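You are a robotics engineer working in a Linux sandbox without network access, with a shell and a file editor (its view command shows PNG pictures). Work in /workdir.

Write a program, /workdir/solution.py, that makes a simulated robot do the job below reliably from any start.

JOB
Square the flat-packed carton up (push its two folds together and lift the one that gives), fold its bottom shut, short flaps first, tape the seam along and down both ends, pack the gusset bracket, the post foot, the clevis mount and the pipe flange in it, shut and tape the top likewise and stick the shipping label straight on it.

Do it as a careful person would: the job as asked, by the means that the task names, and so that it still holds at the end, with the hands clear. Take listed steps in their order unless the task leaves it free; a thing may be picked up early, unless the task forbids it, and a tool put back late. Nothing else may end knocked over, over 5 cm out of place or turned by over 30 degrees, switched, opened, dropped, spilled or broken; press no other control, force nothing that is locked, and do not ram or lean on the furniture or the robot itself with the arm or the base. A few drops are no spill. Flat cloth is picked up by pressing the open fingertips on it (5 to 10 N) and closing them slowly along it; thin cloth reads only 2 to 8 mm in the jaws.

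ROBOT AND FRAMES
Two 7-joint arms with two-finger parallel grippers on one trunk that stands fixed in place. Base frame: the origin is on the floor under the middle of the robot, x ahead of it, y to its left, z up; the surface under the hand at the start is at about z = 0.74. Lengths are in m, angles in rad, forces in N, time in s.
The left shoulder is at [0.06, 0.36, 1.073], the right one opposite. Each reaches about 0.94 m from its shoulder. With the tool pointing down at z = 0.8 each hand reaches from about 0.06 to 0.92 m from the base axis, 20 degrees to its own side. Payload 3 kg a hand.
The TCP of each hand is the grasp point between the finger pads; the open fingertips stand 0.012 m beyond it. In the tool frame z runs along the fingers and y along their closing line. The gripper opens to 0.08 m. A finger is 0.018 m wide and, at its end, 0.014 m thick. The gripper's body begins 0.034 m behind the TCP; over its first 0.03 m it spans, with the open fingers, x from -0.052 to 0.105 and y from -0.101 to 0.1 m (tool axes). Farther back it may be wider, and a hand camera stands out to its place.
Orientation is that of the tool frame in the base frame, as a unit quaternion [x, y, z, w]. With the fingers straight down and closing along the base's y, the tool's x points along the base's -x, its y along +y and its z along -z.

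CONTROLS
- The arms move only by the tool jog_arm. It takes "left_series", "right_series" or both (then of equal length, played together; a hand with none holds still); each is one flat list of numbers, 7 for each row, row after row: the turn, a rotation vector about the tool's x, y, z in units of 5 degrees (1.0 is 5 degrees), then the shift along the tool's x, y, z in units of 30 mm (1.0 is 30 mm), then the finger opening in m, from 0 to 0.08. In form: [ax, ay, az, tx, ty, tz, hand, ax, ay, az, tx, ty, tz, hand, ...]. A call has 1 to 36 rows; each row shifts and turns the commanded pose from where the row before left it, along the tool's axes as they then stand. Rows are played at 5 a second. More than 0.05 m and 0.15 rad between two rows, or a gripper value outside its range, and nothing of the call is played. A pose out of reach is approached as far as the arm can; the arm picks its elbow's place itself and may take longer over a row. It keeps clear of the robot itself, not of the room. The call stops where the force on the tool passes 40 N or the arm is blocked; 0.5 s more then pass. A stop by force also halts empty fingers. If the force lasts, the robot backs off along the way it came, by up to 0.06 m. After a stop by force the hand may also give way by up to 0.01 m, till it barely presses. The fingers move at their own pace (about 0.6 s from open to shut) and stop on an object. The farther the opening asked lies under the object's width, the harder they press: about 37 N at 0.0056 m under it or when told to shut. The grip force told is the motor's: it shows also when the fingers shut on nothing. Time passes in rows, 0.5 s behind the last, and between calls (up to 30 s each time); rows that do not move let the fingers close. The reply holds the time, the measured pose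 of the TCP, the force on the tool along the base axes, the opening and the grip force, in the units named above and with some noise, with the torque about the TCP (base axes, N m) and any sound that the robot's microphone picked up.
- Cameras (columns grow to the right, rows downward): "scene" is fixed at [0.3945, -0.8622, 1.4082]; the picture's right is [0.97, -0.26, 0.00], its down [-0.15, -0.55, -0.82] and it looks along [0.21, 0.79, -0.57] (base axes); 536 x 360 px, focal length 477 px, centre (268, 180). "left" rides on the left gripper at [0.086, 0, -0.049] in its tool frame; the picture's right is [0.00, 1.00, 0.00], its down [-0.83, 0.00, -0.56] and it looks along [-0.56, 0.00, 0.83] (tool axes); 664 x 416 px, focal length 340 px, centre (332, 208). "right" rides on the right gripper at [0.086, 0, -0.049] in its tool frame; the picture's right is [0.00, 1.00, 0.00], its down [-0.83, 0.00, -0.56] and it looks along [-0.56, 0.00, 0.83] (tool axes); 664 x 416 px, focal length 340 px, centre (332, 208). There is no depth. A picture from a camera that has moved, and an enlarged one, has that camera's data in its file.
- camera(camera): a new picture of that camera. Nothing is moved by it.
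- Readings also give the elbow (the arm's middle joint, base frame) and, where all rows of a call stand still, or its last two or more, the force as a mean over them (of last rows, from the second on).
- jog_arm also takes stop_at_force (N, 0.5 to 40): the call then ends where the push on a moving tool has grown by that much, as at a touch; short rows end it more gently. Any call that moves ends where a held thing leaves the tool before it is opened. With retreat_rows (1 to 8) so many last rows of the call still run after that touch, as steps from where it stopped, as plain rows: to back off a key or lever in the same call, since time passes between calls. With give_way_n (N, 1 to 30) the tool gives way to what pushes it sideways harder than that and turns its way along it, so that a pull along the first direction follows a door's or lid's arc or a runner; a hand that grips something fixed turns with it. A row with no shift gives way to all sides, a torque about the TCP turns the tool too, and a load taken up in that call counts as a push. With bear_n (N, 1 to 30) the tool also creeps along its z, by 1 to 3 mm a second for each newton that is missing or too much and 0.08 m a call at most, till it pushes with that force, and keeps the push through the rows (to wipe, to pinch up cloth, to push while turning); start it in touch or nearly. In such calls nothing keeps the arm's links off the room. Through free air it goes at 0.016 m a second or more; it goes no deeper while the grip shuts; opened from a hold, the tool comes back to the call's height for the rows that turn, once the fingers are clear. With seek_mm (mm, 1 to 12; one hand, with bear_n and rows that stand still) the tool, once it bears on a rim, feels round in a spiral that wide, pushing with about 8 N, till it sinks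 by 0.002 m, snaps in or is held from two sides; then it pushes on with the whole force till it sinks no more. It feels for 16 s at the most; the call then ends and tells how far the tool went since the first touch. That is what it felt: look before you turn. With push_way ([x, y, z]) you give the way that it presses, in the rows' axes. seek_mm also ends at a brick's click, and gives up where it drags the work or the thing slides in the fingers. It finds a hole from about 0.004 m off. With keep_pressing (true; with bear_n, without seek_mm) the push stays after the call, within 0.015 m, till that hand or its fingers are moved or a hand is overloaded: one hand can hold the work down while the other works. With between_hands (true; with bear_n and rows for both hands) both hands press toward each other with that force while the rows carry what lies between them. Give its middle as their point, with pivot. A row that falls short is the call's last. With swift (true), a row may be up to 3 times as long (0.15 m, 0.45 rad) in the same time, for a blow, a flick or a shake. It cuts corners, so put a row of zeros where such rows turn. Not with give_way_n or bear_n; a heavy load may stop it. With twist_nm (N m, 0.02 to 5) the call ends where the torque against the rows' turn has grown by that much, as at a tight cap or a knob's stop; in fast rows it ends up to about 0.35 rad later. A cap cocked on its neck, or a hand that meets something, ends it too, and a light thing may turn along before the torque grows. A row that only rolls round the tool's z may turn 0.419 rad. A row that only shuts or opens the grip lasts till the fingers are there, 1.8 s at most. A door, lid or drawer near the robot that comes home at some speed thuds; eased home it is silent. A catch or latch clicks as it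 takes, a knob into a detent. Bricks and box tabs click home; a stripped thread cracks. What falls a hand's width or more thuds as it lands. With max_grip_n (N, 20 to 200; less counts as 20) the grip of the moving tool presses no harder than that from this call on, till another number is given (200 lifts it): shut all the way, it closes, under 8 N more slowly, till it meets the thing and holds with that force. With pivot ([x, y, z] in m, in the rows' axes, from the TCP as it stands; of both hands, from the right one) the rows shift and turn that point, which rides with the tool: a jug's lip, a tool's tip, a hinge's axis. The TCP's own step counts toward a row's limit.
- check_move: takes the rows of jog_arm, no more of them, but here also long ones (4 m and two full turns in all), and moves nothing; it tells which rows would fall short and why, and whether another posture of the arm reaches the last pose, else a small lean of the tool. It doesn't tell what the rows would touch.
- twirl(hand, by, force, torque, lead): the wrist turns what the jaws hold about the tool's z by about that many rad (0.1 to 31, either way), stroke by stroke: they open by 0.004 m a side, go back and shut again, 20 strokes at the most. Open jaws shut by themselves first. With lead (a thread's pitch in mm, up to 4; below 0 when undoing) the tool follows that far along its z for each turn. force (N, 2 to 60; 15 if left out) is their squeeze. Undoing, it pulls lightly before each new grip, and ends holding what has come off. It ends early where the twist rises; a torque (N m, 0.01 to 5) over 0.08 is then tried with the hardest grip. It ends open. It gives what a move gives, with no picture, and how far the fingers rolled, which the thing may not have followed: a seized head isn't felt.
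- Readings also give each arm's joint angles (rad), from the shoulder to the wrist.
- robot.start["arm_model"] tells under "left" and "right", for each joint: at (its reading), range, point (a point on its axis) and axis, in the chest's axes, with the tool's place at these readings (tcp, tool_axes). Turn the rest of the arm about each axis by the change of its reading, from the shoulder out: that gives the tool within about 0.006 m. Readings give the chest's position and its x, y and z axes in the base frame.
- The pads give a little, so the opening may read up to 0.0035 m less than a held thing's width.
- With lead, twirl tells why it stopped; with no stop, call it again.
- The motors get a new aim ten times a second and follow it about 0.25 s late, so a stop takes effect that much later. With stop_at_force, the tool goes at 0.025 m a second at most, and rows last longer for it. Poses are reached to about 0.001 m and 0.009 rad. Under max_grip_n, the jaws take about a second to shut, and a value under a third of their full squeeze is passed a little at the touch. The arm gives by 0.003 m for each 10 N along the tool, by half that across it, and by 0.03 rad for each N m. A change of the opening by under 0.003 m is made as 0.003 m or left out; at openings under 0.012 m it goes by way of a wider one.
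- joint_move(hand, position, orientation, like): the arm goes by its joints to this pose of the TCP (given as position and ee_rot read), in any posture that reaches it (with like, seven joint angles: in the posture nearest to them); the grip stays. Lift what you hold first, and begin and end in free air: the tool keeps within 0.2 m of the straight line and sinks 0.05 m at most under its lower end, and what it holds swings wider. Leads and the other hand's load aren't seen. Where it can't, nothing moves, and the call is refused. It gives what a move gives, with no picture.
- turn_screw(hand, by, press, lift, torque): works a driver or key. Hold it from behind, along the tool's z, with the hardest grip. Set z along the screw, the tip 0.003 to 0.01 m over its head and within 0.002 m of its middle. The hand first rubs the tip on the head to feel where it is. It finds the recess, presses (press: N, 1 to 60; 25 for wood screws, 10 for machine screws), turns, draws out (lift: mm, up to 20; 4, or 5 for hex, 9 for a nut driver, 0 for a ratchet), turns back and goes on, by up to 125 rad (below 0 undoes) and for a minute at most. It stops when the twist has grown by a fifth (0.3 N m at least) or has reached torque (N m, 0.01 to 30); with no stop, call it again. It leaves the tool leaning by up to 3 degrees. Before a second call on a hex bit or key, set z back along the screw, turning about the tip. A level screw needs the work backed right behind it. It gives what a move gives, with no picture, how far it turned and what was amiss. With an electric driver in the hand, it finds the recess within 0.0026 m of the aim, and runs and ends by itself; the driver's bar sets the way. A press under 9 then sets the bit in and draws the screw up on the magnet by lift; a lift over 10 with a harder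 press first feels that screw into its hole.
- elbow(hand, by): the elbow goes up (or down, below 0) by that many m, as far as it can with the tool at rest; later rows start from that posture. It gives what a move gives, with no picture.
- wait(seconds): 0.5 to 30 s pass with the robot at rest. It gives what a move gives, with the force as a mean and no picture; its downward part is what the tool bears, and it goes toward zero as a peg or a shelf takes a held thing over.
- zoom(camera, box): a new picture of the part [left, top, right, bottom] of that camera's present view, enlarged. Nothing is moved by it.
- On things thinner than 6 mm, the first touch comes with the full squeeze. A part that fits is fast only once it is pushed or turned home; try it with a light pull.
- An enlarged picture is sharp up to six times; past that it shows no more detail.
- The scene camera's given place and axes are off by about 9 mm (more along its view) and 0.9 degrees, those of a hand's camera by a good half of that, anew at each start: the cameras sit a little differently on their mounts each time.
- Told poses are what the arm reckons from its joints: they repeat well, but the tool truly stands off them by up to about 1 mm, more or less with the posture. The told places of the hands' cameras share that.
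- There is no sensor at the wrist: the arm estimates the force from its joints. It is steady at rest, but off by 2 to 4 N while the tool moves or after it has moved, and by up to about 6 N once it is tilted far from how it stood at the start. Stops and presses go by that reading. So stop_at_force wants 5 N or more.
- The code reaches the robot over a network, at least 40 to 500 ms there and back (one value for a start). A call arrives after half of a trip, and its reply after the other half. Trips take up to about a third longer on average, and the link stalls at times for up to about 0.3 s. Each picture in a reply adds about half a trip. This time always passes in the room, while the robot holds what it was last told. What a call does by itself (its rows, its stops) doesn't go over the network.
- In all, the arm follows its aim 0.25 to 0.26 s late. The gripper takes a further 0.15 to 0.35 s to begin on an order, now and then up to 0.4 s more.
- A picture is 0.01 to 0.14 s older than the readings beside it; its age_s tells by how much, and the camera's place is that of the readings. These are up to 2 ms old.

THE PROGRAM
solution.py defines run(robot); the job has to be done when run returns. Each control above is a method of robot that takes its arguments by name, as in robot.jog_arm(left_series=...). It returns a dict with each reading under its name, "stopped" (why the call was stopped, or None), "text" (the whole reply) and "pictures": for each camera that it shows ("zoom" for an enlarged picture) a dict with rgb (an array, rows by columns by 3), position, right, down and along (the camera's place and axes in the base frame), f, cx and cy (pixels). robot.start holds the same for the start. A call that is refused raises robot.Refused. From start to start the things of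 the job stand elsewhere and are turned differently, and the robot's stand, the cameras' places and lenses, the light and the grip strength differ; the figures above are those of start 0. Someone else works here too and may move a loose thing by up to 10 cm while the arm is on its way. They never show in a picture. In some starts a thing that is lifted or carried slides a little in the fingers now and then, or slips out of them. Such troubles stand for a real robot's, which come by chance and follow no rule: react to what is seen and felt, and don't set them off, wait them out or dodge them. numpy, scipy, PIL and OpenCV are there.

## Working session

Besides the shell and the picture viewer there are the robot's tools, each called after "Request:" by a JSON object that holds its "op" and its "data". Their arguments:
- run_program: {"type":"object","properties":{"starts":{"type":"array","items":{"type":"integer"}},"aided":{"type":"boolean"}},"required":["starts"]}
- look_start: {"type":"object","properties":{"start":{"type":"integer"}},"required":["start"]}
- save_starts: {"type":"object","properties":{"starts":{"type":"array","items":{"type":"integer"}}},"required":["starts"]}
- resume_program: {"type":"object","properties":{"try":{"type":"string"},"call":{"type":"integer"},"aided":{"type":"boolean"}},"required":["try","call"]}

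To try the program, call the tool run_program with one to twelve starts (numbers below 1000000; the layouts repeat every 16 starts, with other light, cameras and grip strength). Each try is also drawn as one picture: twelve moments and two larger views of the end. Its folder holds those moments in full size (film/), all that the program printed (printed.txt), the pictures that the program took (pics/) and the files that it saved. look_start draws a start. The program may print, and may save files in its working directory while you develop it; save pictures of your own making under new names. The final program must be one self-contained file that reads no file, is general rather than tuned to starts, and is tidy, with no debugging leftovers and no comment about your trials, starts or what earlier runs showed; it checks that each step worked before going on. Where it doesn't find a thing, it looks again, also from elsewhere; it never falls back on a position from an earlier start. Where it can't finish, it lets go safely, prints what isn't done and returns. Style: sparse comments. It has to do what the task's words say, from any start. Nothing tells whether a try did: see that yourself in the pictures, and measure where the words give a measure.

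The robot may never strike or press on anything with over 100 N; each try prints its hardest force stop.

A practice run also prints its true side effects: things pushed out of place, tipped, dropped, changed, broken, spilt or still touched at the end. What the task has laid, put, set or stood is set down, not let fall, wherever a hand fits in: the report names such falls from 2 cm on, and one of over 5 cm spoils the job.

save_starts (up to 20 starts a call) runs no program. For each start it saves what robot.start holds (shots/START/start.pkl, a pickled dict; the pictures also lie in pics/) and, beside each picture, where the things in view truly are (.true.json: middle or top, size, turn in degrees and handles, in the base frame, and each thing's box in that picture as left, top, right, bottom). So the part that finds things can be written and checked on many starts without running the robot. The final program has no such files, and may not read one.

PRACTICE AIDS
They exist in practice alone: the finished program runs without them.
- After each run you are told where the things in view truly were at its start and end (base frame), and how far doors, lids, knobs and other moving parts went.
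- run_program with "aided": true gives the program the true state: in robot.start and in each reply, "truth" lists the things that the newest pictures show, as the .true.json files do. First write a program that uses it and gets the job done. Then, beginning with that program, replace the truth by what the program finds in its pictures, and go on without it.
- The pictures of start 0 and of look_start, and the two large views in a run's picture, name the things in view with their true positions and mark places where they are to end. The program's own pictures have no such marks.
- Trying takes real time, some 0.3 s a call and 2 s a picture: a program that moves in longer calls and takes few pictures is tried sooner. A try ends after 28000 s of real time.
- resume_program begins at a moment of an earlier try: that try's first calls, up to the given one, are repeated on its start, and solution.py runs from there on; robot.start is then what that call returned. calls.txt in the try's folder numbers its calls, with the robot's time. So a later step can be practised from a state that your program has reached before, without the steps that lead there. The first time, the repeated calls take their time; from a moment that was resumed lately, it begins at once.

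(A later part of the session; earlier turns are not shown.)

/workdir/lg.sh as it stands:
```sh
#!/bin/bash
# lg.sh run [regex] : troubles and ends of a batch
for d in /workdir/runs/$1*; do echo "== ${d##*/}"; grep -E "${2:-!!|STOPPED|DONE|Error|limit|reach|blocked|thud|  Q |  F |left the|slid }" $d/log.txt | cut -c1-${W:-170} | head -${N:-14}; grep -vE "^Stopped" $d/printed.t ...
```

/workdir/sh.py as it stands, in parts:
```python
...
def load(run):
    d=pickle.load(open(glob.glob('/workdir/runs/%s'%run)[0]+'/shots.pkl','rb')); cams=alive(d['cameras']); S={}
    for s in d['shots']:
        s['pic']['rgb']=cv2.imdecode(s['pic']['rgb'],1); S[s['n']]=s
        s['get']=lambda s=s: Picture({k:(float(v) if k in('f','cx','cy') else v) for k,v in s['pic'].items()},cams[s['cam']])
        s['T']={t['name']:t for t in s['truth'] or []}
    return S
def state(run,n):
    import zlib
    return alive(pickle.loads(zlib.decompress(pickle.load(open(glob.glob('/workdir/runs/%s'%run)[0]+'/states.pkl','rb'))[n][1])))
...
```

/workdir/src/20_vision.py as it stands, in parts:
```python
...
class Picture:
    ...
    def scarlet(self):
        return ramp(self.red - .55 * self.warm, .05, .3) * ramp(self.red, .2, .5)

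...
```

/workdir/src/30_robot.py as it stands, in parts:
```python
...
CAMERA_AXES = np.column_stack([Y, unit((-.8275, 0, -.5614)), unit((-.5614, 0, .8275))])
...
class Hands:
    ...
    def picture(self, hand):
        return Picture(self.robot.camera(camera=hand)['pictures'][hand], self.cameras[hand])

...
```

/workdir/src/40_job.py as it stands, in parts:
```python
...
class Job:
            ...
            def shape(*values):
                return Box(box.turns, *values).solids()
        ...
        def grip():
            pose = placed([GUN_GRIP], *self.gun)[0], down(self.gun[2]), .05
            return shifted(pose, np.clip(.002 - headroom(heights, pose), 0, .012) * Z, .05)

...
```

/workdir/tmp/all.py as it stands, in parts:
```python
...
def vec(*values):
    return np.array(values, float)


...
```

View /workdir/tmp/a.png

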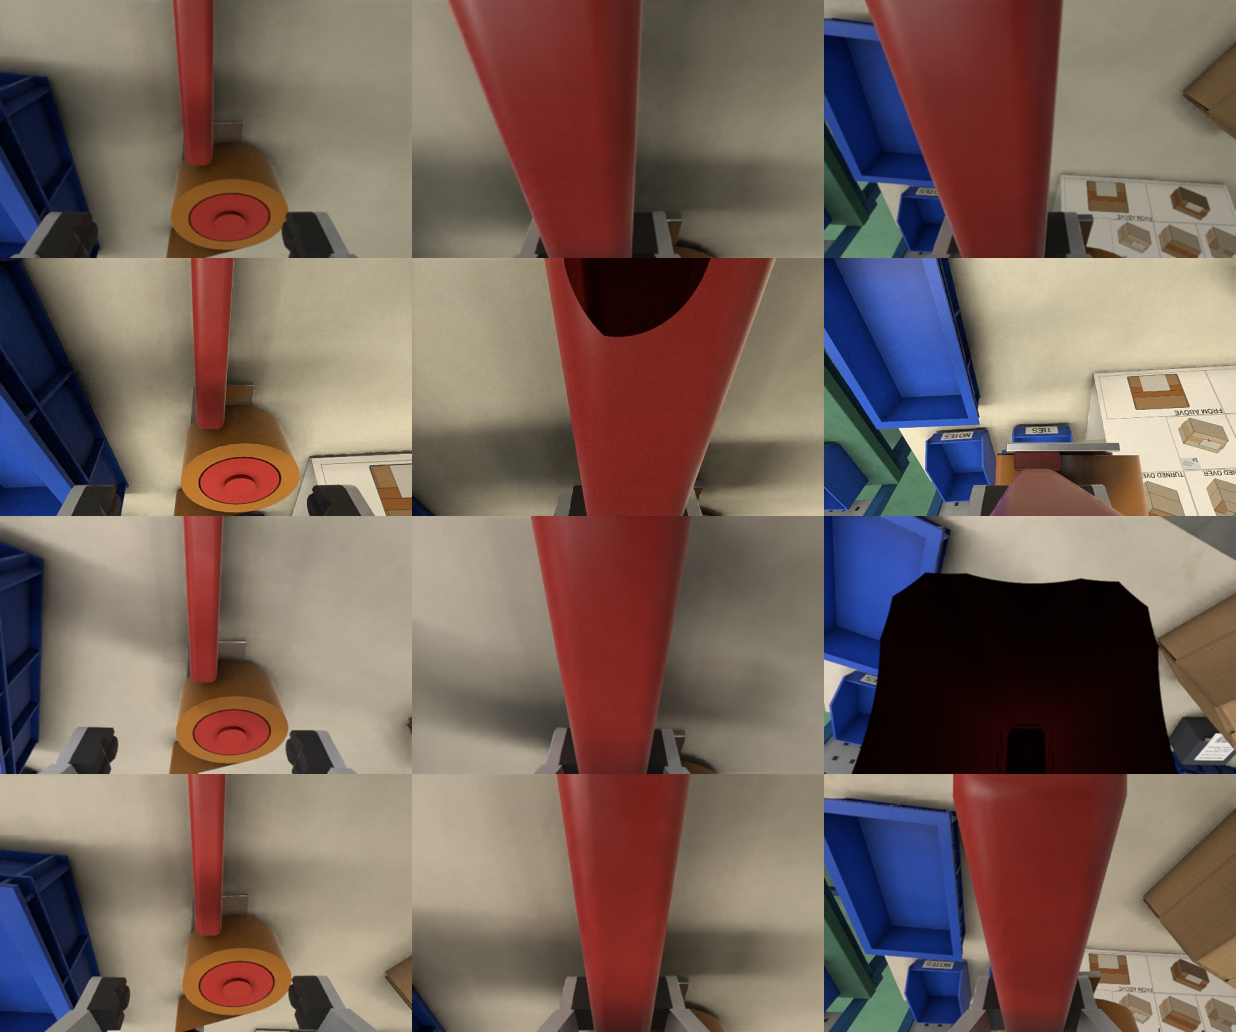

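```bash
cd /workdir
sed -n 4,16p runs/053_start12/log.txt | cut -c1-200; grep -n -A12 "^344\|^34[5-9] .*pack_part\|^35[0-9] .*pack_part post" runs/053_start5/log.txt | cut -c1-180 | head -24; grep -h "take_part" runs/053*/log.txt | grep -v "Q \|!!" | cut -d' ' -f4- | sort | uniq -c | sort -rn | head -30; cat > tmp/t.py <<'EOF'
exec(open('/workdir/sh.py').read())
for r,n in(('053_start12',22),):
    j=state(r,n); print(j.parts, j.hands.arms['left'].limits.T)
EOF
python3 tmp/t.py
```

```text
22 t33 park gusset bracket
22 t33 take_part gusset bracket [-540.     25.      0.      0.02]
24 t44   Q take_part left [ 2.86 -0.25 -2.48  2.57 -0.34 -0.04 -3.2 ]
29 t50  took gusset bracket opening 0.0475 [0.99] (array([17., -1., 29.]), -42.0, 0, 2)
35 t59 slide_flat
37 t64   > the left forearm leant on something, up to 151 N
37 t64   > hardest press of base, trunk or arm so far: 148 N
37 t64   > stopped in row 4 (left hand): the arm was blocked (forearm on something outside)
38 t66   > hardest press of base, trunk or arm so far: 148 N
39 t69   > hardest press of base, trunk or arm so far: 148 N
40 t71   > hardest press of base, trunk or arm so far: 148 N
41 t74   > hardest press of base, trunk or arm so far: 148 N
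42 t76   > hardest press of base, trunk or arm so far: 148 N
57:344 t657  took post foot opening 0.0298 [0.62] (array([-5.,  1., 18.]), -58.0, 0, 2)
58-345 t657 follow_box 2 [ 0.5797 -0.1772] [-30  93 -68 -71 -68 -69] [0.85] | C[ 0.545 -0.246  0.792] y151 t90 bB:90 bt:-69 bw:93 ft:-68 rB:90 rt:-67 rw:87 
59-349 t667   > stopped in row 13 (left hand): changed
60-351 t670 pack_part gusset bracket
61-351 t670 take_part gusset bracket [-360.     18.      0.      0.02]
62-354 t678   Q take_part left [ 2.02 -0.11 -1.61  2.76  0.13  0.08 -3.66]
63-356 t682   > the left forearm leant on something, up to 84 N
64-356 t682   > hardest press of base, trunk or arm so far: 70 N
65-356 t682   > stopped in row 2 (left hand): the arm was blocked
66-356 t682 !! take_part stopped in row 2 (left hand): the arm was blocked; the commanded pose is now the measured one
67-356 t682  took gusset bracket opening 0.0676 [0.54] (array([-69.,   2., 113.]), 136.0, 0, 1)
68-356 t682 !! pack_part stopped in row 2 (left hand): the arm was blocked; the commanded pose is now the measured one
69-357 t684   > hardest press of base, trunk or arm so far: 70 N
      4 post foot [-270.     15.      0.      0.02]
      4 gusset bracket [-360.      0.      0.      0.02]
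      4 clevis mount [-180.     15.      0.      0.02]
      4 clevis mount [-180.      0.      0.      0.02]
      3 gusset bracket [-360.     10.      0.      0.02]
      3 gusset bracket [-180.      0.      0.      0.02]
      2 pipe flange [-90.     8.     0.     0.02]
      2 gusset bracket [-360.     18.      0.      0.02]
      1 post foot [-270.      0.      0.      0.02]
      1 pipe flange [0.   0.   0.   0.02]
      1 gusset bracket [-540.     25.      0.      0.02]
      1 clevis mount [-360.     23.      0.      0.02]
      1 clevis mount [-360.     15.      0.      0.02]
      1 clevis mount [-180.       0.       0.006    0.02 ]
      1 clevis mount [-180.       0.       0.006    0.008]
{'pipe flange': array([0.56915209, 0.21396693, 0.        ]), 'post foot': array([  0.42785816,   0.18990432, 156.96472475]), 'clevis mount': array([  0.38313284,   0.28534503, 101.59349153]), 'gusset bracket': array([  0.54371905,   0.10123044, 318.25532002])} [[-2.86234 -1.72788 -2.86234  0.10472 -2.86234 -0.57596 -3.64774]
 [ 2.86234  1.72788  2.86234  3.03687  2.86234  3.12414  2.07694]]
```

```bash
cd /workdir && grep -l "leant" runs/053*/log.txt; sed -i 's/!!|STOPPED/leant|!!|STOPPED/' lg.sh; cat > tmp/t.py <<'EOF'
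exec(open('/workdir/sh.py').read())
def handle_droop(picture):
    rows = np.arange(150, 330, 6)
    patches = cv2.connectedComponents((picture.scarlet() > .4).astype('u1'))[1]
    handle = patches[rows] == np.bincount(patches[rows][:, 270:400].ravel(), minlength=2)[1:].argmax() + 1
    widths = handle.shape[1] - handle.argmax(axis=1) - handle[:, ::-1].argmax(axis=1)
    slope, offset = np.polyfit(rows, widths, 1)
    ray = picture.camera and CAMERA_AXES @ Rotation.from_rotvec(picture.camera.mount[3:]).apply((0, (-offset / slope - picture.centre[1]) / picture.focal, 1))
    return np.degrees(np.arctan2(ray[2], -ray[0])), np.std(widths-slope*rows-offset)
for r in ('10','9','8','14','0','5','2','12'):
    B=load('053_start'+r); o=[]
    for n,s in B.items():
        if s['where'][0]=='shut_and_tape' and s['cam']=='right':
            t=s['T'].get('red tape gun'); p,R,_=s['aim']['right']
            if t: d=R.T@(vec(*t['centre'])-p); o.append('%.1f/%.1f(%.1f)'%(np.degrees(np.arctan2(d[2],-d[0])),*handle_droop(s['get']())))
    print(r,*o)
EOF
python3 tmp/t.py
```

```text
runs/053_start12/log.txt
runs/053_start5/log.txt
10 0.0/-0.5(0.5) 0.0/0.6(0.9) -1.3/0.3(1.2) 0.0/-0.2(0.6) 1.0/1.1(1.0) 0.4/1.0(1.1)
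9 0.0/-0.3(0.7) 39.6/8.7(152.5) 0.0/-0.2(0.8) 36.1/-1.8(132.9) 0.0/-0.1(0.6) 45.0/15.9(162.7)
8 0.0/-0.4(0.4) 30.2/133.6(3.9)
14 0.0/-0.7(0.7) 8.1/8.0(0.8) 4.1/4.4(0.8) 0.0/-0.6(0.6) 13.2/13.5(0.9) 3.5/4.1(0.7) 0.0/-0.8(0.6) 11.3/11.1(1.0)
0 0.0/-0.8(0.9) 1.0/0.8(0.5) 0.1/0.4(0.7) 0.0/-0.8(0.9) 1.0/0.6(0.7) -0.9/0.3(0.8)
5 0.0/-0.2(0.7) -1.0/0.6(0.7) -0.2/1.8(0.8) 0.0/-0.0(0.7) 1.0/0.5(0.8) -0.3/2.6(0.6)
2 0.0/-0.7(0.5) 45.2/3.7(191.4) 0.0/-0.6(0.5) 41.6/18.4(119.5) 0.0/-0.6(0.6) 43.5/26.5(160.5)
12 0.0/-1.1(0.5) 0.0/0.3(0.8) -0.5/0.3(0.8)
```

```bash
cd /workdir; wc -l src/*.py; cat src/10_base.py; cat src/30_robot.py
```

```text
   75 src/10_base.py
  227 src/20_vision.py
  133 src/25_things.py
   68 src/28_box.py
  193 src/30_robot.py
  736 src/40_job.py
 1432 total
"""Squares up a flat-packed carton, tapes its bottom, packs four parts, tapes its top and labels it."""
import itertools
import re

import cv2
import numpy as np
from scipy.spatial.transform import Rotation

X, Y, Z = np.eye(3)
HANDS = ('left', 'right')
SIDE = {'left': 1, 'right': -1}
TABLE = .74


class Trouble(Exception):
    """A step did not come out as it should."""


# ---------------------------------------------------------------- geometry (angles in degrees)

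def vec(*values):
    return np.array(values, float)


def unit(v):
    return np.asarray(v, float) / np.linalg.norm(v)


def sin(angle):
    return np.sin(np.radians(angle))


def cos(angle):
    return np.cos(np.radians(angle))


def heading(v):
    return np.degrees(np.arctan2(v[1], v[0]))


def wrap(angle, period=360):
    return (angle + period / 2) % period - period / 2


def rot(axis, angle):
    k = np.cross(np.eye(3), axis)
    return np.eye(3) + sin(angle) * k + (1 - cos(angle)) * k @ k


def frame(z, y):
    z = unit(z)
    y = unit(y - z * np.dot(y, z))
    return np.column_stack([np.cross(y, z), y, z])


def down(yaw=0):
    """Fingers straight down; at yaw 0 they close along y and the camera is on the robot's side."""
    return rot(Z, yaw) @ np.diag([-1., 1, -1])


def at_height(p, z):
    return vec(p[0], p[1], z)


def block(xs, ys, zs):
    return np.array(list(itertools.product(xs, ys, zs)), float)


def cylinder(x, y, radius, zs):
    return np.array([(x + radius * cos(a), y + radius * sin(a), z) for a in range(0, 360, 15) for z in zs])


def placed(solids, x, y, yaw):
    turn = rot(Z, yaw).T
    return [solid @ turn + (x, y, TABLE) for solid in solids]


# ---------------------------------------------------------------- arms and hands

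SAFE = 1.07
CAMERA_PLACE = vec(.086, 0, -.049)
CAMERA_AXES = np.column_stack([Y, unit((-.8275, 0, -.5614)), unit((-.5614, 0, .8275))])


class Arm:
    def __init__(self, model, chest, swing):
        self.home, self.limits, self.swing = vec(*model['at']), np.array(model['range']), swing
        self.points, self.axes = np.add(model['point'], chest), np.array([unit(axis) for axis in model['axis']])
        self.tcp, self.tool = np.add(model['tcp'], chest), Rotation.from_matrix(np.transpose(model['tool_axes'])).as_matrix()

    def forward(self, angles):
        turn, shift, points, axes = np.eye(3), np.zeros(3), [], []
        steps = Rotation.from_rotvec(self.axes * (angles - self.home)[:, None]).as_matrix()
        for point, axis, step in zip(self.points, self.axes, steps):
            points.append(turn @ point + shift)
            axes.append(turn @ axis)
            turn, shift = turn @ step, shift + turn @ (point - step @ point)
        return turn @ self.tcp + shift, turn @ self.tool, np.array(points), np.array(axes)

    def approach(self, point, tool, angles, swing):
        """Joint angles for the pose, with the elbow leaning right by swing, and the miss that is left."""
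        for _ in range(60):
            tcp, now, points, axes = self.forward(angles)
            line = unit(points[5] - points[0])
            side = unit(np.cross(line, Z))
            normal = side * cos(swing) - np.cross(side, line) * sin(swing)
            elbow = np.r_[np.cross(axes[:3], points[3] - points[:3]) @ normal, 0, 0, 0, 0]
            slopes = np.vstack([np.cross(axes, tcp - points).T, .3 * axes.T, .3 * elbow])
            miss = np.r_[point - tcp, .3 * Rotation.from_matrix(tool @ now.T).as_rotvec(),
                         .3 * (points[0] - points[3]) @ normal]
            if abs(miss).max() < 3e-4:
                break
            step = np.linalg.solve(slopes.T @ slopes + 3e-4 * np.eye(7), slopes.T @ miss)
            angles = np.clip(angles + step * min(1, .25 / (abs(step).max() + 1e-9)), *self.limits.T)
        return angles, np.linalg.norm(miss[:6])

    def posture(self, point, tool, swing=None):
        swing = self.swing if swing is None else swing
        tries = [self.approach(point, tool, vec(0, .5, 0, 2, 0, 1.2, wrist), swing) for wrist in (0, -2.4, 1.4)]
        return min(tries, key=lambda t: max(t[1], .002) + 1e-4 * (abs(t[0][6] + .785) + abs(t[0][4])))

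    def reaches(self, point, tool):
        angles, miss = self.posture(point, tool)
        return miss < .001 and angles[3] > .6 and abs(angles[:, None] - self.limits).min() > .1


def between(first, second, share):
    """The pose a share of the way from the first to the second, with the second's opening."""
    turn = Rotation.from_matrix(first[1].T @ second[1]).as_rotvec()
    return first[0] + (second[0] - first[0]) * share, first[1] @ Rotation.from_rotvec(turn * share).as_matrix(), second[2]


def by_tip(point, axes, tip, opening=None):
    return point - axes @ tip, axes, opening


def shifted(pose, shift, opening=None):
    return pose[0] + shift, pose[1], opening


class Hands:
    """Moves the hands through poses (point, axes, opening); what is None or left out stays as it is."""

    def __init__(self, robot):
        self.robot, self.reply = robot, robot.start
        self.arms = {hand: Arm(robot.start['arm_model'][hand], robot.start['chest position'], swing)
                     for hand, swing in zip(HANDS, (0, 25))}
        self.cameras = {hand: Camera() for hand in HANDS}
        self.aim = {hand: (*self.pose(hand), .08) for hand in HANDS}
        self.divide, self.safe = -.15, SAFE
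        self.rips = 0

    def pose(self, hand):
        return vec(*self.reply[hand + '_position']), Rotation.from_quat(self.reply[hand + '_ee_rot']).as_matrix()

    def force(self, hand):
        return vec(*self.reply[hand + '_force'])

    def opening(self, hand):
        return self.reply[hand + '_opening']

    def holds(self, hand, width):
        return max(width - .005, width * .4) < self.opening(hand) < width + .004

    def go(self, step=.045, turn=8, tip=np.zeros(3), feel=None, bear=None, **ways):
        """The tool point `tip` goes by rows of at most step and turn. Gives True where it ended at a felt touch."""
        ways = {hand: way if isinstance(way, list) else [way] for hand, way in ways.items()}
        last = {hand: by_tip(*self.aim[hand][:2], -tip, self.aim[hand][2]) for hand in ways}
        rows = {hand: [] for hand in ways}
        for k in range(max(map(len, ways.values()))):
            goal, count = {}, 1
            for hand, way in ways.items():
                given = (*way[min(k, len(way) - 1)], None, None)
                goal[hand] = tuple(old if new is None else new for old, new in zip(last[hand], given))
                distance = np.linalg.norm(goal[hand][0] - last[hand][0])
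                angle = Rotation.from_matrix(last[hand][1].T @ goal[hand][1]).magnitude()
                needed = max(distance / step, np.degrees(angle) / turn, (distance + angle * np.linalg.norm(tip)) / .048)
                count = max(count, int(np.ceil(needed - 1e-6)))
            for hand in ways:
                steps = [between(last[hand], goal[hand], (n + 1) / count) for n in range(count)]
                rows[hand] += [by_tip(point, axes, tip, opening) for point, axes, opening in steps]
            last = goal
        options = {name: value for name, value in (('stop_at_force', feel), ('bear_n', bear)) if value}
        return self.play(rows, options)

    def play(self, rows, options):
        """Where an arm falls a little short of a row, the rest is played from where it got."""
        part = {hand: way[:36] for hand, way in rows.items()}
        series = {hand + '_series': self.series(hand, way) for hand, way in part.items()}
        self.reply = self.robot.jog_arm(**series, **options)
        text, stopped, played = self.reply['text'], self.reply['stopped'], min(map(len, part.values()))
        self.rips += ''.join(re.findall(r'heard:.*', text)).count('rip')
        hitch = re.search(r'(?:stopped in row|out of reach.*?row) (\d+).*', text)
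        played = min(played, int(hitch[1])) if hitch else played
        for hand, way in part.items():
            unsure = hitch or stopped or 'bear_n' in options
            self.aim[hand] = (*self.pose(hand), way[played - 1][2]) if unsure else way[-1]
        if 'as much as was asked' in text:
            return True
        if hitch or stopped:
            behind = max(np.linalg.norm(self.aim[hand][0] - way[played - 1][0]) for hand, way in part.items())
            if not hitch or not re.search('blocked|out of reach', hitch[0]) or behind > .035:
                raise Trouble(hitch[0] if hitch else stopped)
        rest = {hand: way[played:] for hand, way in rows.items() if way[played:]}
        return bool(rest) and self.go(step=.049, turn=8.4, feel=options.get('stop_at_force'), bear=options.get('bear_n'), **rest)

    def series(self, hand, way):
        numbers = []
        for (point, axes, _), (goal, turned, opening) in zip([self.aim[hand]] + way, way):
            turn = np.degrees(Rotation.from_matrix(axes.T @ turned).as_rotvec())
            numbers += [*turn / 5, *axes.T @ (goal - point) / .03, opening]
        return [float(number) for number in numbers]

    def grip(self, **openings):
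        self.go(**{hand: [(None, None, opening)] * 3 for hand, opening in openings.items()})

    def swing(self, hand, point, axes, elbow=None):
        """A move by the joints, through free air."""
        angles, _ = self.arms[hand].posture(point, axes, elbow)
        try:
            self.reply = self.robot.joint_move(hand=hand, position=point.tolist(), like=angles.tolist(),
                                               orientation=Rotation.from_matrix(axes).as_quat().tolist())
        except self.robot.Refused as refusal:
            raise Trouble(f'the {hand} arm cannot get there ({refusal})')
        self.aim[hand] = (*(self.pose(hand) if self.reply['stopped'] else (point, axes)), self.aim[hand][2])
        if self.reply['stopped']:
            raise Trouble(self.reply['stopped'])

    def beside(self, hand, point, room=.22):
        side = SIDE[hand]
        return vec(point[0], self.divide + side * max(side * (point[1] - self.divide), room), max(point[2], self.safe))

    def withdraw(self, *hands, room=.22):
        """Straight up, then out to each hand's own side."""
        points = {hand: self.aim[hand][0] for hand in hands or HANDS}
        ways = {hand: [(at_height(point, max(point[2], self.safe - .02)),), (self.beside(hand, point, room),)]
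                for hand, point in points.items() if np.linalg.norm(self.beside(hand, point, room) - point) > .005}
        try:
            if ways:
                self.go(**ways)
        except Trouble:
            for hand in ways:
                self.swing(hand, self.beside(hand, self.aim[hand][0], room), self.aim[hand][1])

    def above(self, **poses):
        self.withdraw(*poses)
        for hand in set(HANDS) - set(poses):
            self.withdraw(hand, room=.38)
        for hand, pose in poses.items():
            self.swing(hand, self.beside(hand, pose[0]), pose[1])
        self.go(**{hand: (at_height(pose[0], max(pose[0][2], self.safe - .02)), *pose[1:]) for hand, pose in poses.items()})

    def picture(self, hand):
        return Picture(self.robot.camera(camera=hand)['pictures'][hand], self.cameras[hand])

    def view(self, hand, eye, target, yaw):
        """A picture of the target from the eye, or from as near to it as the arm gets with ease."""
        shoulder = at_height(self.arms[hand].points[0], eye[2])
        for _ in range(12):
            axes = frame(target - eye, rot(Z, yaw) @ Y)
            axes = np.column_stack([axes[:, 1], -axes[:, 0], axes[:, 2]]) @ CAMERA_AXES.T
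            point = eye - axes @ CAMERA_PLACE
            if self.arms[hand].reaches(point, axes):
                break
            eye = eye + .025 * unit(shoulder - eye)
        self.swing(hand, point, axes)
        self.go(**{hand: [(None, None, .08)] * 2})
        return self.picture(hand)
```

```bash
cd /workdir; sed -n 1,420p src/40_job.py
```

```text
# ---------------------------------------------------------------- the job

WORK_YAW = -30
SWEEP = np.hypot(LONG + SHORT, 2 * (HALF_WALL + FLAP)) / 2
LEFT_VIEWS = [('left', vec(.42, .14, 1.22), vec(.62, .12, TABLE), 0), ('left', vec(.58, .3, 1.15), vec(.58, .08, TABLE), -90),
              ('left', vec(.4, .3, 1.1), vec(.55, .2, TABLE), -20), ('left', vec(.62, .1, 1.12), vec(.6, .1, TABLE), -60)]
RIGHT_VIEWS = [('right', vec(.42, -.48, 1.22), vec(.62, -.45, TABLE), 0), ('right', vec(.55, -.58, 1.15), vec(.72, -.55, TABLE), 0),
               ('right', vec(.6, -.65, 1.15), vec(.6, -.4, TABLE), 90)]


def along_fold(lying):
    return vec(cos(lying[2]), sin(lying[2]), 0)


def flat_middle(lying):
    return at_height(lying, TABLE) + along_fold(lying) * (LONG + SHORT) / 2


def apart(first, second):
    return np.hypot(*np.subtract(first[:2], second[:2]))


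def slant(yaw):
    """Fingers pointing 45 degrees down along yaw, one over the other, the camera on the right."""
    return rot(Z, yaw) @ frame((1, 0, -1), -Z)


class Job:
    def __init__(self, robot):
        self.hands = Hands(robot)
        self.edge = self.crates = self.gun = self.label = self.lying = self.box = None
        self.work = self.opening_place = None
        self.parts, self.packed = {}, []

    def attempt(self, action, *arguments, times=3):
        for left in reversed(range(times)):
            try:
                return action(*arguments)
            except Trouble as trouble:
                if not left:
                    raise
                print('Trying again:', trouble)

    def work_on_box(self, action, expected, fault, times=3):
        """Acts and measures the carton, again and again while fault(pictures) names something amiss."""
        def once():
            try:
                action()
            except Trouble as trouble:
                print('Interrupted:', trouble)
            amiss = fault(self.look_at_box(*expected()))
            if amiss:
                raise Trouble(amiss)
        self.attempt(once, times=times)

    # ------------------------------------------------------------ looking

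    def seek(self, what, find, views, pictures=()):
        """What find makes of the pictures, with further views added until it finds something."""
        pictures, views = list(pictures), list(views)
        while True:
            found = find(pictures) if pictures else None
            if found is not None:
                return found
            if not views:
                raise Trouble(f'the {what} is not to be seen')
            self.hands.withdraw(views[0][0])
            pictures.append(self.hands.view(*views.pop(0)))

    def survey(self):
        """Finds everything, and learns the cameras' mounts from the flat carton's outline."""
        hands = self.hands
        hands.go(**{hand: (at_height(hands.aim[hand][0], SAFE),) for hand in HANDS})
        seen = {hand: [hands.view(*views[0])] for hand, views in zip(HANDS, (LEFT_VIEWS, RIGHT_VIEWS))}
        lying = self.seek('carton', lambda pictures: find_flat_carton(pictures, 0), LEFT_VIEWS[1:] + RIGHT_VIEWS[1:],
                          seen['left'] + seen['right'])
        middle = flat_middle(lying)
        for hand, side in SIDE.items():
            seen[hand].append(hands.view(hand, middle + (-.17, .03 * side, .38), middle + .02 * X, 0))
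            seen[hand].append(hands.view(hand, middle + (-.06, .2 * side, .42), middle, -90 * side))
            if hand == 'left':
                left = [seen[hand][0], hands.view(*LEFT_VIEWS[1])]
        pictures = seen['left'] + seen['right']
        self.lying, found = fit(lying_carton, lying, (.02, .02, 5), pictures, Picture.card, (14, 10, 6, 4, 3, 3),
                                list(hands.cameras.values()))
        if found < .7:
            raise Trouble('the flat carton is not clearly seen')
        self.edge = find_edge(pictures)
        self.crates = find_crates(pictures + left) & (MAP[..., 0] > self.edge)
        self.gun = self.seek('tape gun', find_gun, RIGHT_VIEWS[1:], seen['right'][:2])
        self.label = self.seek('label', find_label, LEFT_VIEWS[2:], left)
        self.look_for_parts(LEFT_VIEWS[2:], left)
        self.plan_places()

    def plan_places(self):
        ahead = max(self.edge + .085, .48 + .27 * self.edge)
        self.work = vec(ahead, max(-.18, self.gun[1] + .3, ahead - .785), 0)
        self.opening_place = vec(max(self.edge - .025, .39), max(-.165, self.gun[1] + .425),
                                 np.interp(self.edge, (.45, .55), (-40, -50)))
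        self.hands.divide = self.work[1]

    def look_for_parts(self, views, pictures=()):
        names = [name for name in PARTS if name not in self.packed]

        def on_table(x, y):
            return (self.edge < x < self.edge + .4 and -.3 < y < .5 and apart((x - .02, y), self.label) > .085
                    and (self.box is None or apart((x, y), self.box.centre) > .1))

        def find(pictures):
            found = find_parts(pictures, names, on_table)
            self.parts = found
            return found if len(found) == len(names) and len(pictures) > 1 else None

        self.seek('whole set of parts', find, views, pictures)

    def side_view(self, hand, target):
        eye, yaw = ((-.1, .3, 1.17), -70) if hand == 'left' else ((.07, -.4, 1.17), 100)
        self.hands.withdraw(hand)
        return self.hands.view(hand, at_height(target, 0) + eye, target, yaw)

    def side_views(self, target):
        self.hands.withdraw()
        self.side_view('right', target)
        return [self.side_view('left', target), self.hands.picture('right')]

    def look_at_lying(self, expected):
        pictures = self.side_views(flat_middle(expected))
        guess = rough_fit(lying_carton, expected, (.08, .08, 25, 35), pictures, Picture.card)
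        self.lying, found = fit(lying_carton, guess, (.02, .02, 5, 10), pictures, Picture.card)
        if found < .6:
            raise Trouble('the lying carton is not clearly seen')

    def look_at_box(self, *expected):
        """Measures the carton, starting from each of the expected states."""
        pictures = self.side_views(at_height(expected[0].centre, expected[0].middle))
        results = []
        for box in expected:
            def shape(*values):
                return Box(box.turns, *values).solids()
            guess = rough_fit(shape, box.values(), (.06, .06, 20, 30 * (box.turns == 0), 70, 70, 70, 70), pictures, Picture.card)
            values, found = fit(shape, guess, (.02, .02, 5, 10, 10, 10, 10, 10), pictures, Picture.card)
            results.append((Box(box.turns, *values), found))
            if found > .85:
                break
        box = best_of(results, .6)
        if box is None:
            raise Trouble('the carton is not clearly seen')
        self.box = box
        self.hands.safe = 1 if box.turns == 2 else SAFE
        return pictures

    def follow_box(self, *pictures):
        """Corrects the carton's place while a hand is busy."""
        box = self.box

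        def moved(*place):
            return Box(box.turns, *place, *box.values()[3:])
        place, found = fit(lambda *place: moved(*place).solids(), box.values()[:3], (.01, .01, 3), pictures, Picture.card)
        if found < .4:
            raise Trouble('the carton is not where it was')
        self.box = moved(*place)

    def heights(self, without, *boxes):
        solids = [solid for name, place in self.parts.items() if name != without
                  for solid in placed(PARTS[name].solids, *place)]
        solids += [solid for box in boxes if box for solid in box.solids()]
        return relief(self.crates, solids + placed(FEEDER, *self.label))

    # ------------------------------------------------------------ handling the parts

    def choose_grip(self, name, place, heights, packing, tight=True):
        """A (turn, tilt, rise, play) for which the hand is clear; with packing, one that suits the part's slot."""
        kind = PARTS[name]
        period = (kind.period if packing else min(kind.period, 180)) or 30
        yaws = [wrap(place[2] + kind.across + turn + 90) - 90 for turn in range(0, 360, period)]
        yaws.sort(key=lambda yaw: abs(yaw + 100))
        tilts = (kind.tilt, kind.tilt + 8) if packing else (0, 15, 25)
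        fits = ((.02, .003), (.009, 0), (.008, -.005))[:3 if tight else 1]
        for (play, margin), rise, yaw, tilt in itertools.product(fits, (0, .003, .006), yaws, tilts):
            grip = yaw - place[2], tilt, rise, play
            pose = kind.grip_pose(place, *grip)
            if headroom(heights, pose, margin) > .001 and self.hands.arms['left'].reaches(*pose[:2]):
                return grip
        return None

    def take_part(self, name, grip):
        hands, kind = self.hands, PARTS[name]
        pose = kind.grip_pose(self.parts[name], *grip)
        hands.withdraw('left')
        hands.swing('left', at_height(pose[0], 1), pose[1])
        for height in (.11, .03):
            hands.go(left=[shifted(pose, height * Z, pose[2])] * 3)
            place, found = refit(kind.solids, self.parts[name], [hands.picture('left')], Picture.metal,
                                 (16, 10, 6, 4, 3), kind.period > 0)
            if found < .25 or apart(place, self.parts[name]) > .012:
                raise Trouble(f'the {name} is not where it was')
            self.parts[name] = place
            pose = kind.grip_pose(place, *grip)
        hands.go(left=pose, step=.01, feel=10)
        hands.grip(left=0)
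        if not hands.holds('left', kind.width) or hands.pose('left')[0][2] > pose[0][2] + .005:
            hands.grip(left=pose[2])
            raise Trouble(f'the {name} is not gripped')

    def carry(self, name, yaws, tilt, goal, height, lean=np.eye(3)):
        """Lifts the held part and takes it over the goal, turning between the two yaws."""
        hands = self.hands
        start = at_height(hands.aim['left'][0], height)
        hands.go(left=(start,), step=.025)
        way = [(start + (at_height(goal, height) - start) * share, down(np.interp(share, (0, 1), yaws)) @ rot(Y, tilt))
               for share in (.25, .5, .75, 1)]
        hands.go(left=way[:2] + [(point, lean @ axes) for point, axes in way[2:]], step=.03)
        if not hands.holds('left', PARTS[name].width):
            raise Trouble(f'the {name} has left the fingers')

    def handle(self, action, name):
        """Runs action(name); after a failure the part is put down, if still held, and looked for afresh."""
        hands = self.hands

        def once():
            if name not in self.parts:
                self.look_for_parts(LEFT_VIEWS)
            try:
                action(name)
            except Trouble:
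                if hands.aim['left'][2] == 0 and hands.holds('left', PARTS[name].width):
                    self.set_down(name, self.parts[name])
                hands.grip(left=PARTS[name].width + .02)
                self.parts.pop(name, None)
                raise
        self.attempt(once, times=5)

    def set_down(self, name, place):
        hands, kind = self.hands, PARTS[name]
        point, start = placed([kind.grip], *place)[0], hands.aim['left'][0]
        if apart(point, start) > .02:
            hands.go(left=[(at_height(start, .95),), (at_height(point, .95),)], step=.03)
        hands.go(left=(at_height(hands.aim['left'][0], point[2] + .02),), step=.02)
        hands.go(left=(hands.aim['left'][0] - .022 * Z,), step=.004, feel=6)
        hands.grip(left=kind.width + .02)
        hands.go(left=(hands.aim['left'][0] + .1 * Z,))

    def open_boxes(self):
        """Wherever the carton may stand while it is packed."""
        return [self.box] if self.box else [Box(2, *self.work[:2] + (ahead, .02), WORK_YAW, 90, -69, -69, -69, -69)
                                            for ahead in (-.02, 0, .015)]

    def in_the_way(self, name, place, heights, tight=True):
        if self.box is None:
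            middles = flat_middle(self.opening_place), (flat_middle(self.opening_place) + flat_middle(self.lying)) / 2
            if apart(place, middles[0]) < SWEEP + .05 or apart(place, middles[1]) < SWEEP + .01 or apart(place, self.work) < .24:
                return True
        return self.choose_grip(name, place, heights, True, tight) is None

    def park(self, name):
        """Sets a part down on the nearest free spot from which it can be packed."""
        kind, place = PARTS[name], self.parts[name]
        now, later = self.heights(name, self.box), self.heights(name, *self.open_boxes())
        grip = self.choose_grip(name, place, now, False)
        if grip is None and self.box:
            grip = self.choose_grip(name, place, self.heights(name, self.box.having(-125, *SIDES)), False)
        if grip is None:
            raise Trouble(f'there is no room to grip the {name}')
        free = cv2.distanceTransform((later <= TABLE).astype('u1'), cv2.DIST_L2, 3) * CELL > kind.radius + .004
        spots = block(np.arange(self.edge + .045, self.edge + .3, .01), np.arange(0, .4, .015), [0])
        spots = sorted(spots[free[cell(spots)]], key=lambda spot: apart(spot, place))
        yaw = place[2] + grip[0]
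        for spot, turned in itertools.product(spots, sorted(range(-180, 1, 45), key=lambda other: abs(other - yaw))):
            goal = vec(*spot[:2], turned - grip[0] if kind.period else 0)
            pose = kind.grip_pose(goal, turned - goal[2], *grip[1:3], .02)
            if (headroom(now, pose) > .002 and not self.in_the_way(name, goal, later, False)
                    and self.hands.arms['left'].reaches(*pose[:2])):
                break
        else:
            raise Trouble(f'there is no free spot for the {name}')
        self.take_part(name, grip)
        way = np.linspace(at_height(place, 0), spot, 20)[:, None] + cylinder(0, 0, .05, [0])
        self.carry(name, (yaw, turned), grip[1], pose[0], pose[0][2] + now[cell(way)].max() - TABLE + .02)
        self.set_down(name, goal)
        self.parts[name] = goal

    def make_room(self):
        def clear(name):
            if self.in_the_way(name, self.parts[name], self.heights(name, *self.open_boxes())):
                self.park(name)
        for name in sorted(PARTS, key=lambda name: -self.parts[name][1]):
            self.handle(clear, name)

    # ------------------------------------------------------------ squaring up

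    def slide_flat(self):
        """Draws the flat carton under the fingertips to where both its folds are free."""
        hands, goal = self.hands, self.opening_place
        start, end = at_height(flat_middle(self.lying), TABLE + .027), at_height(flat_middle(goal), TABLE + .027)
        yaw = self.lying[2] + 90
        hands.withdraw()
        hands.above(right=(start, down(yaw), .08))
        hands.go(right=(start + .02 * Z,))
        hands.go(right=(start,), step=.008)
        hands.go(right=[(start,)] * 4, bear=10)
        start = hands.aim['right'][0]
        end[2] = start[2]
        hands.go(right=[(start + (end - start) * .7,), (end, down(goal[2] + 90))], step=.012, turn=4, bear=10)
        hands.go(right=(hands.aim['right'][0] + .03 * Z,), step=.01)
        self.look_at_lying(vec(*goal, 2))

    def unfold(self):
        """Pushes the folds together and lifts the right one, past square, as the card springs back."""
        hands, turn = self.hands, rot(Z, self.lying[2] + 90)
        fold = at_height(self.lying, TABLE)

        def poses(corner, squeeze=.012, lift=0.):
            tilt = np.clip(corner - 42, 11, 33)
            left = vec(0, -squeeze / 2, max(.004, .0015 + .018 * sin(tilt)) + lift)
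            right = vec(0, .001 + squeeze / 2 - LONG - SHORT * cos(corner), .0093 + SHORT * sin(corner) + lift)
            return (by_tip(fold + turn @ left, turn @ rot(X, -tilt) @ down(-90), vec(-.009, 0, .012), .05),
                    by_tip(fold + turn @ right, turn @ rot(X, 18) @ down(-90), vec(.009, 0, .012), .05))

        def go(step, *way):
            hands.go(step=step, **dict(zip(HANDS, map(list, zip(*way)))))

        hands.above(**dict(zip(HANDS, poses(0, -.016))))
        go(.045, poses(0, -.016, .03))
        go(.008, poses(0, -.016))
        go(.005, poses(0))
        go(.012, *[poses(corner, lift=np.clip(corner - 32, 0, 8) * .0004) for corner in [*range(4, 85, 4), *range(78, 31, -6)]])
        hands.go(step=.02, **{hand: (hands.aim[hand][0] + turn @ vec(0, .02 * side, .01),) for hand, side in SIDE.items()})
        self.look_at_lying(vec(*self.lying[:3], 36))

    def open_up(self):
        for _ in range(3):
            if apart(self.lying, self.opening_place) < .02 and abs(self.lying[2] - self.opening_place[2]) < 6:
                break
            self.slide_flat()
        try:
            self.unfold()
        except Trouble:
            self.look_at_lying(vec(*self.lying[:3], 20))
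            raise
        if self.lying[3] < 25:
            raise Trouble('the carton has not opened')

    def stand_up(self):
        """Takes the carton by the upper of its bottom flaps and stands it bottom up on the work place."""
        hands, (_, _, yaw, corner) = self.hands, self.lying
        along, depth = along_fold(self.lying), rot(Z, yaw) @ Y
        point = (at_height(self.lying, TABLE + 1.5 * BOARD + SHORT * sin(corner) + .012)
                 + along * (SHORT * cos(corner) + LONG / 2 - .04) - depth * (HALF_WALL + .055))
        axes = rot(Z, yaw) @ rot(X, 62) @ down()
        hands.above(right=(point - .05 * depth, axes, .07))
        hands.go(right=(point - .055 * depth + .005 * Z,))
        hands.go(right=[(point - .005 * Z,), (point, axes, .035)], step=.02)
        hands.grip(right=0)
        try:
            if not hands.holds('right', BOARD):
                raise Trouble('the flap is not gripped')
            goal = self.work + rot(Z, WORK_YAW) @ vec(SHORT * cos(corner) / 2 - .04, SHORT * sin(corner) / 2, TABLE + .232)
            hands.go(right=[(point + .08 * Z,), (point + .17 * Z, rot(Z, yaw) @ rot(X, 35) @ down()),
                            (goal + .04 * Z, down(WORK_YAW))], step=.025, turn=6)
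            hands.go(right=(goal - .015 * Z,), step=.006, feel=6)
        finally:
            hands.grip(right=.05)
            hands.go(right=(hands.aim['right'][0] - .07 * hands.aim['right'][1][:, 2],))
        self.look_at_box(Box(0, *self.work[:2], WORK_YAW, corner))

    def shear(self):
        """Holds the two short flaps and bends the corners past square and back."""
        hands, box = self.hands, self.box

        def pose(hand, share, corner, lean=10, out=.056, opening=0.):
            side, yaw = -SIDE[hand], box.yaw + (WORK_YAW - box.yaw) * share
            turn = rot(Z, yaw + corner - 90)
            point = (box.centre + (self.work - box.centre) * share + rot(Z, yaw) @ vec(side * LONG / 2, 0, box.rim - BOARD)
                     + turn @ vec(side * (BOARD / 2 + out * sin(lean)), 0, out * cos(lean)))
            return point, turn @ rot(Y, side * lean) @ down(90 * side), opening

        def go(step, *way):
            hands.go(step=step, turn=6, **{hand: [pose(hand, *point) for point in way] for hand in HANDS})

        hands.above(**{hand: pose(hand, 0, box.corner, 0, .15, .05) for hand in reversed(HANDS)})
        go(.025, (0, box.corner, 0, .056, .05))
        try:
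            go(.02, (0, box.corner, 0, .056, .02), *[(0, box.corner, 0)] * 2, (0, box.corner))
            if not all(hands.holds(hand, BOARD) for hand in HANDS):
                raise Trouble('the short flaps are not gripped')
            go(.02, *[(share, box.corner + (130 - box.corner) * share) for share in np.linspace(0, 1, 13)])
            go(.002, *[(1, 142)] * 3)
            go(.02, *[(1, corner) for corner in np.linspace(142, 94, 7)])
        finally:
            hands.grip(left=.04, right=.04)
        go(.02, (1, 94, 10, .13, .04))

    def out_of_square(self, pictures=None):
        box = self.box
        return ((not 86 < box.corner < 98 or apart(box.centre, self.work) > .025 or abs(box.yaw - WORK_YAW) > 7)
                and 'the carton does not stand square on the work place')

    def bend_square(self):
        self.work_on_box(self.shear, lambda: [Box(0, *self.work[:2], WORK_YAW, 90, *self.box.values()[4:]), self.box],
                         self.out_of_square)

    def square_up(self):
        self.attempt(self.open_up)
        self.attempt(self.stand_up)
        self.bend_square()

    # ------------------------------------------------------------ the flaps

    def spread(self, sides, far):
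        """Bends two opposite flaps outward so far that they stay out of the hands' way."""
        hands, box = self.hands, self.box

        def poses(angle, out, gap=0., lean=15):
            return {hand: box.on_flap(side, max(0, box.flaps[side]) if angle is None else angle, out, gap,
                                      lean * (.6 if side == FAR else 1) if side != BACK else min(lean, 13), face=-1) for hand, side in zip(HANDS, sides)}

        def go(step, *way):
            hands.go(step=step, **{hand: [point[hand] for point in way] for hand in HANDS})
```

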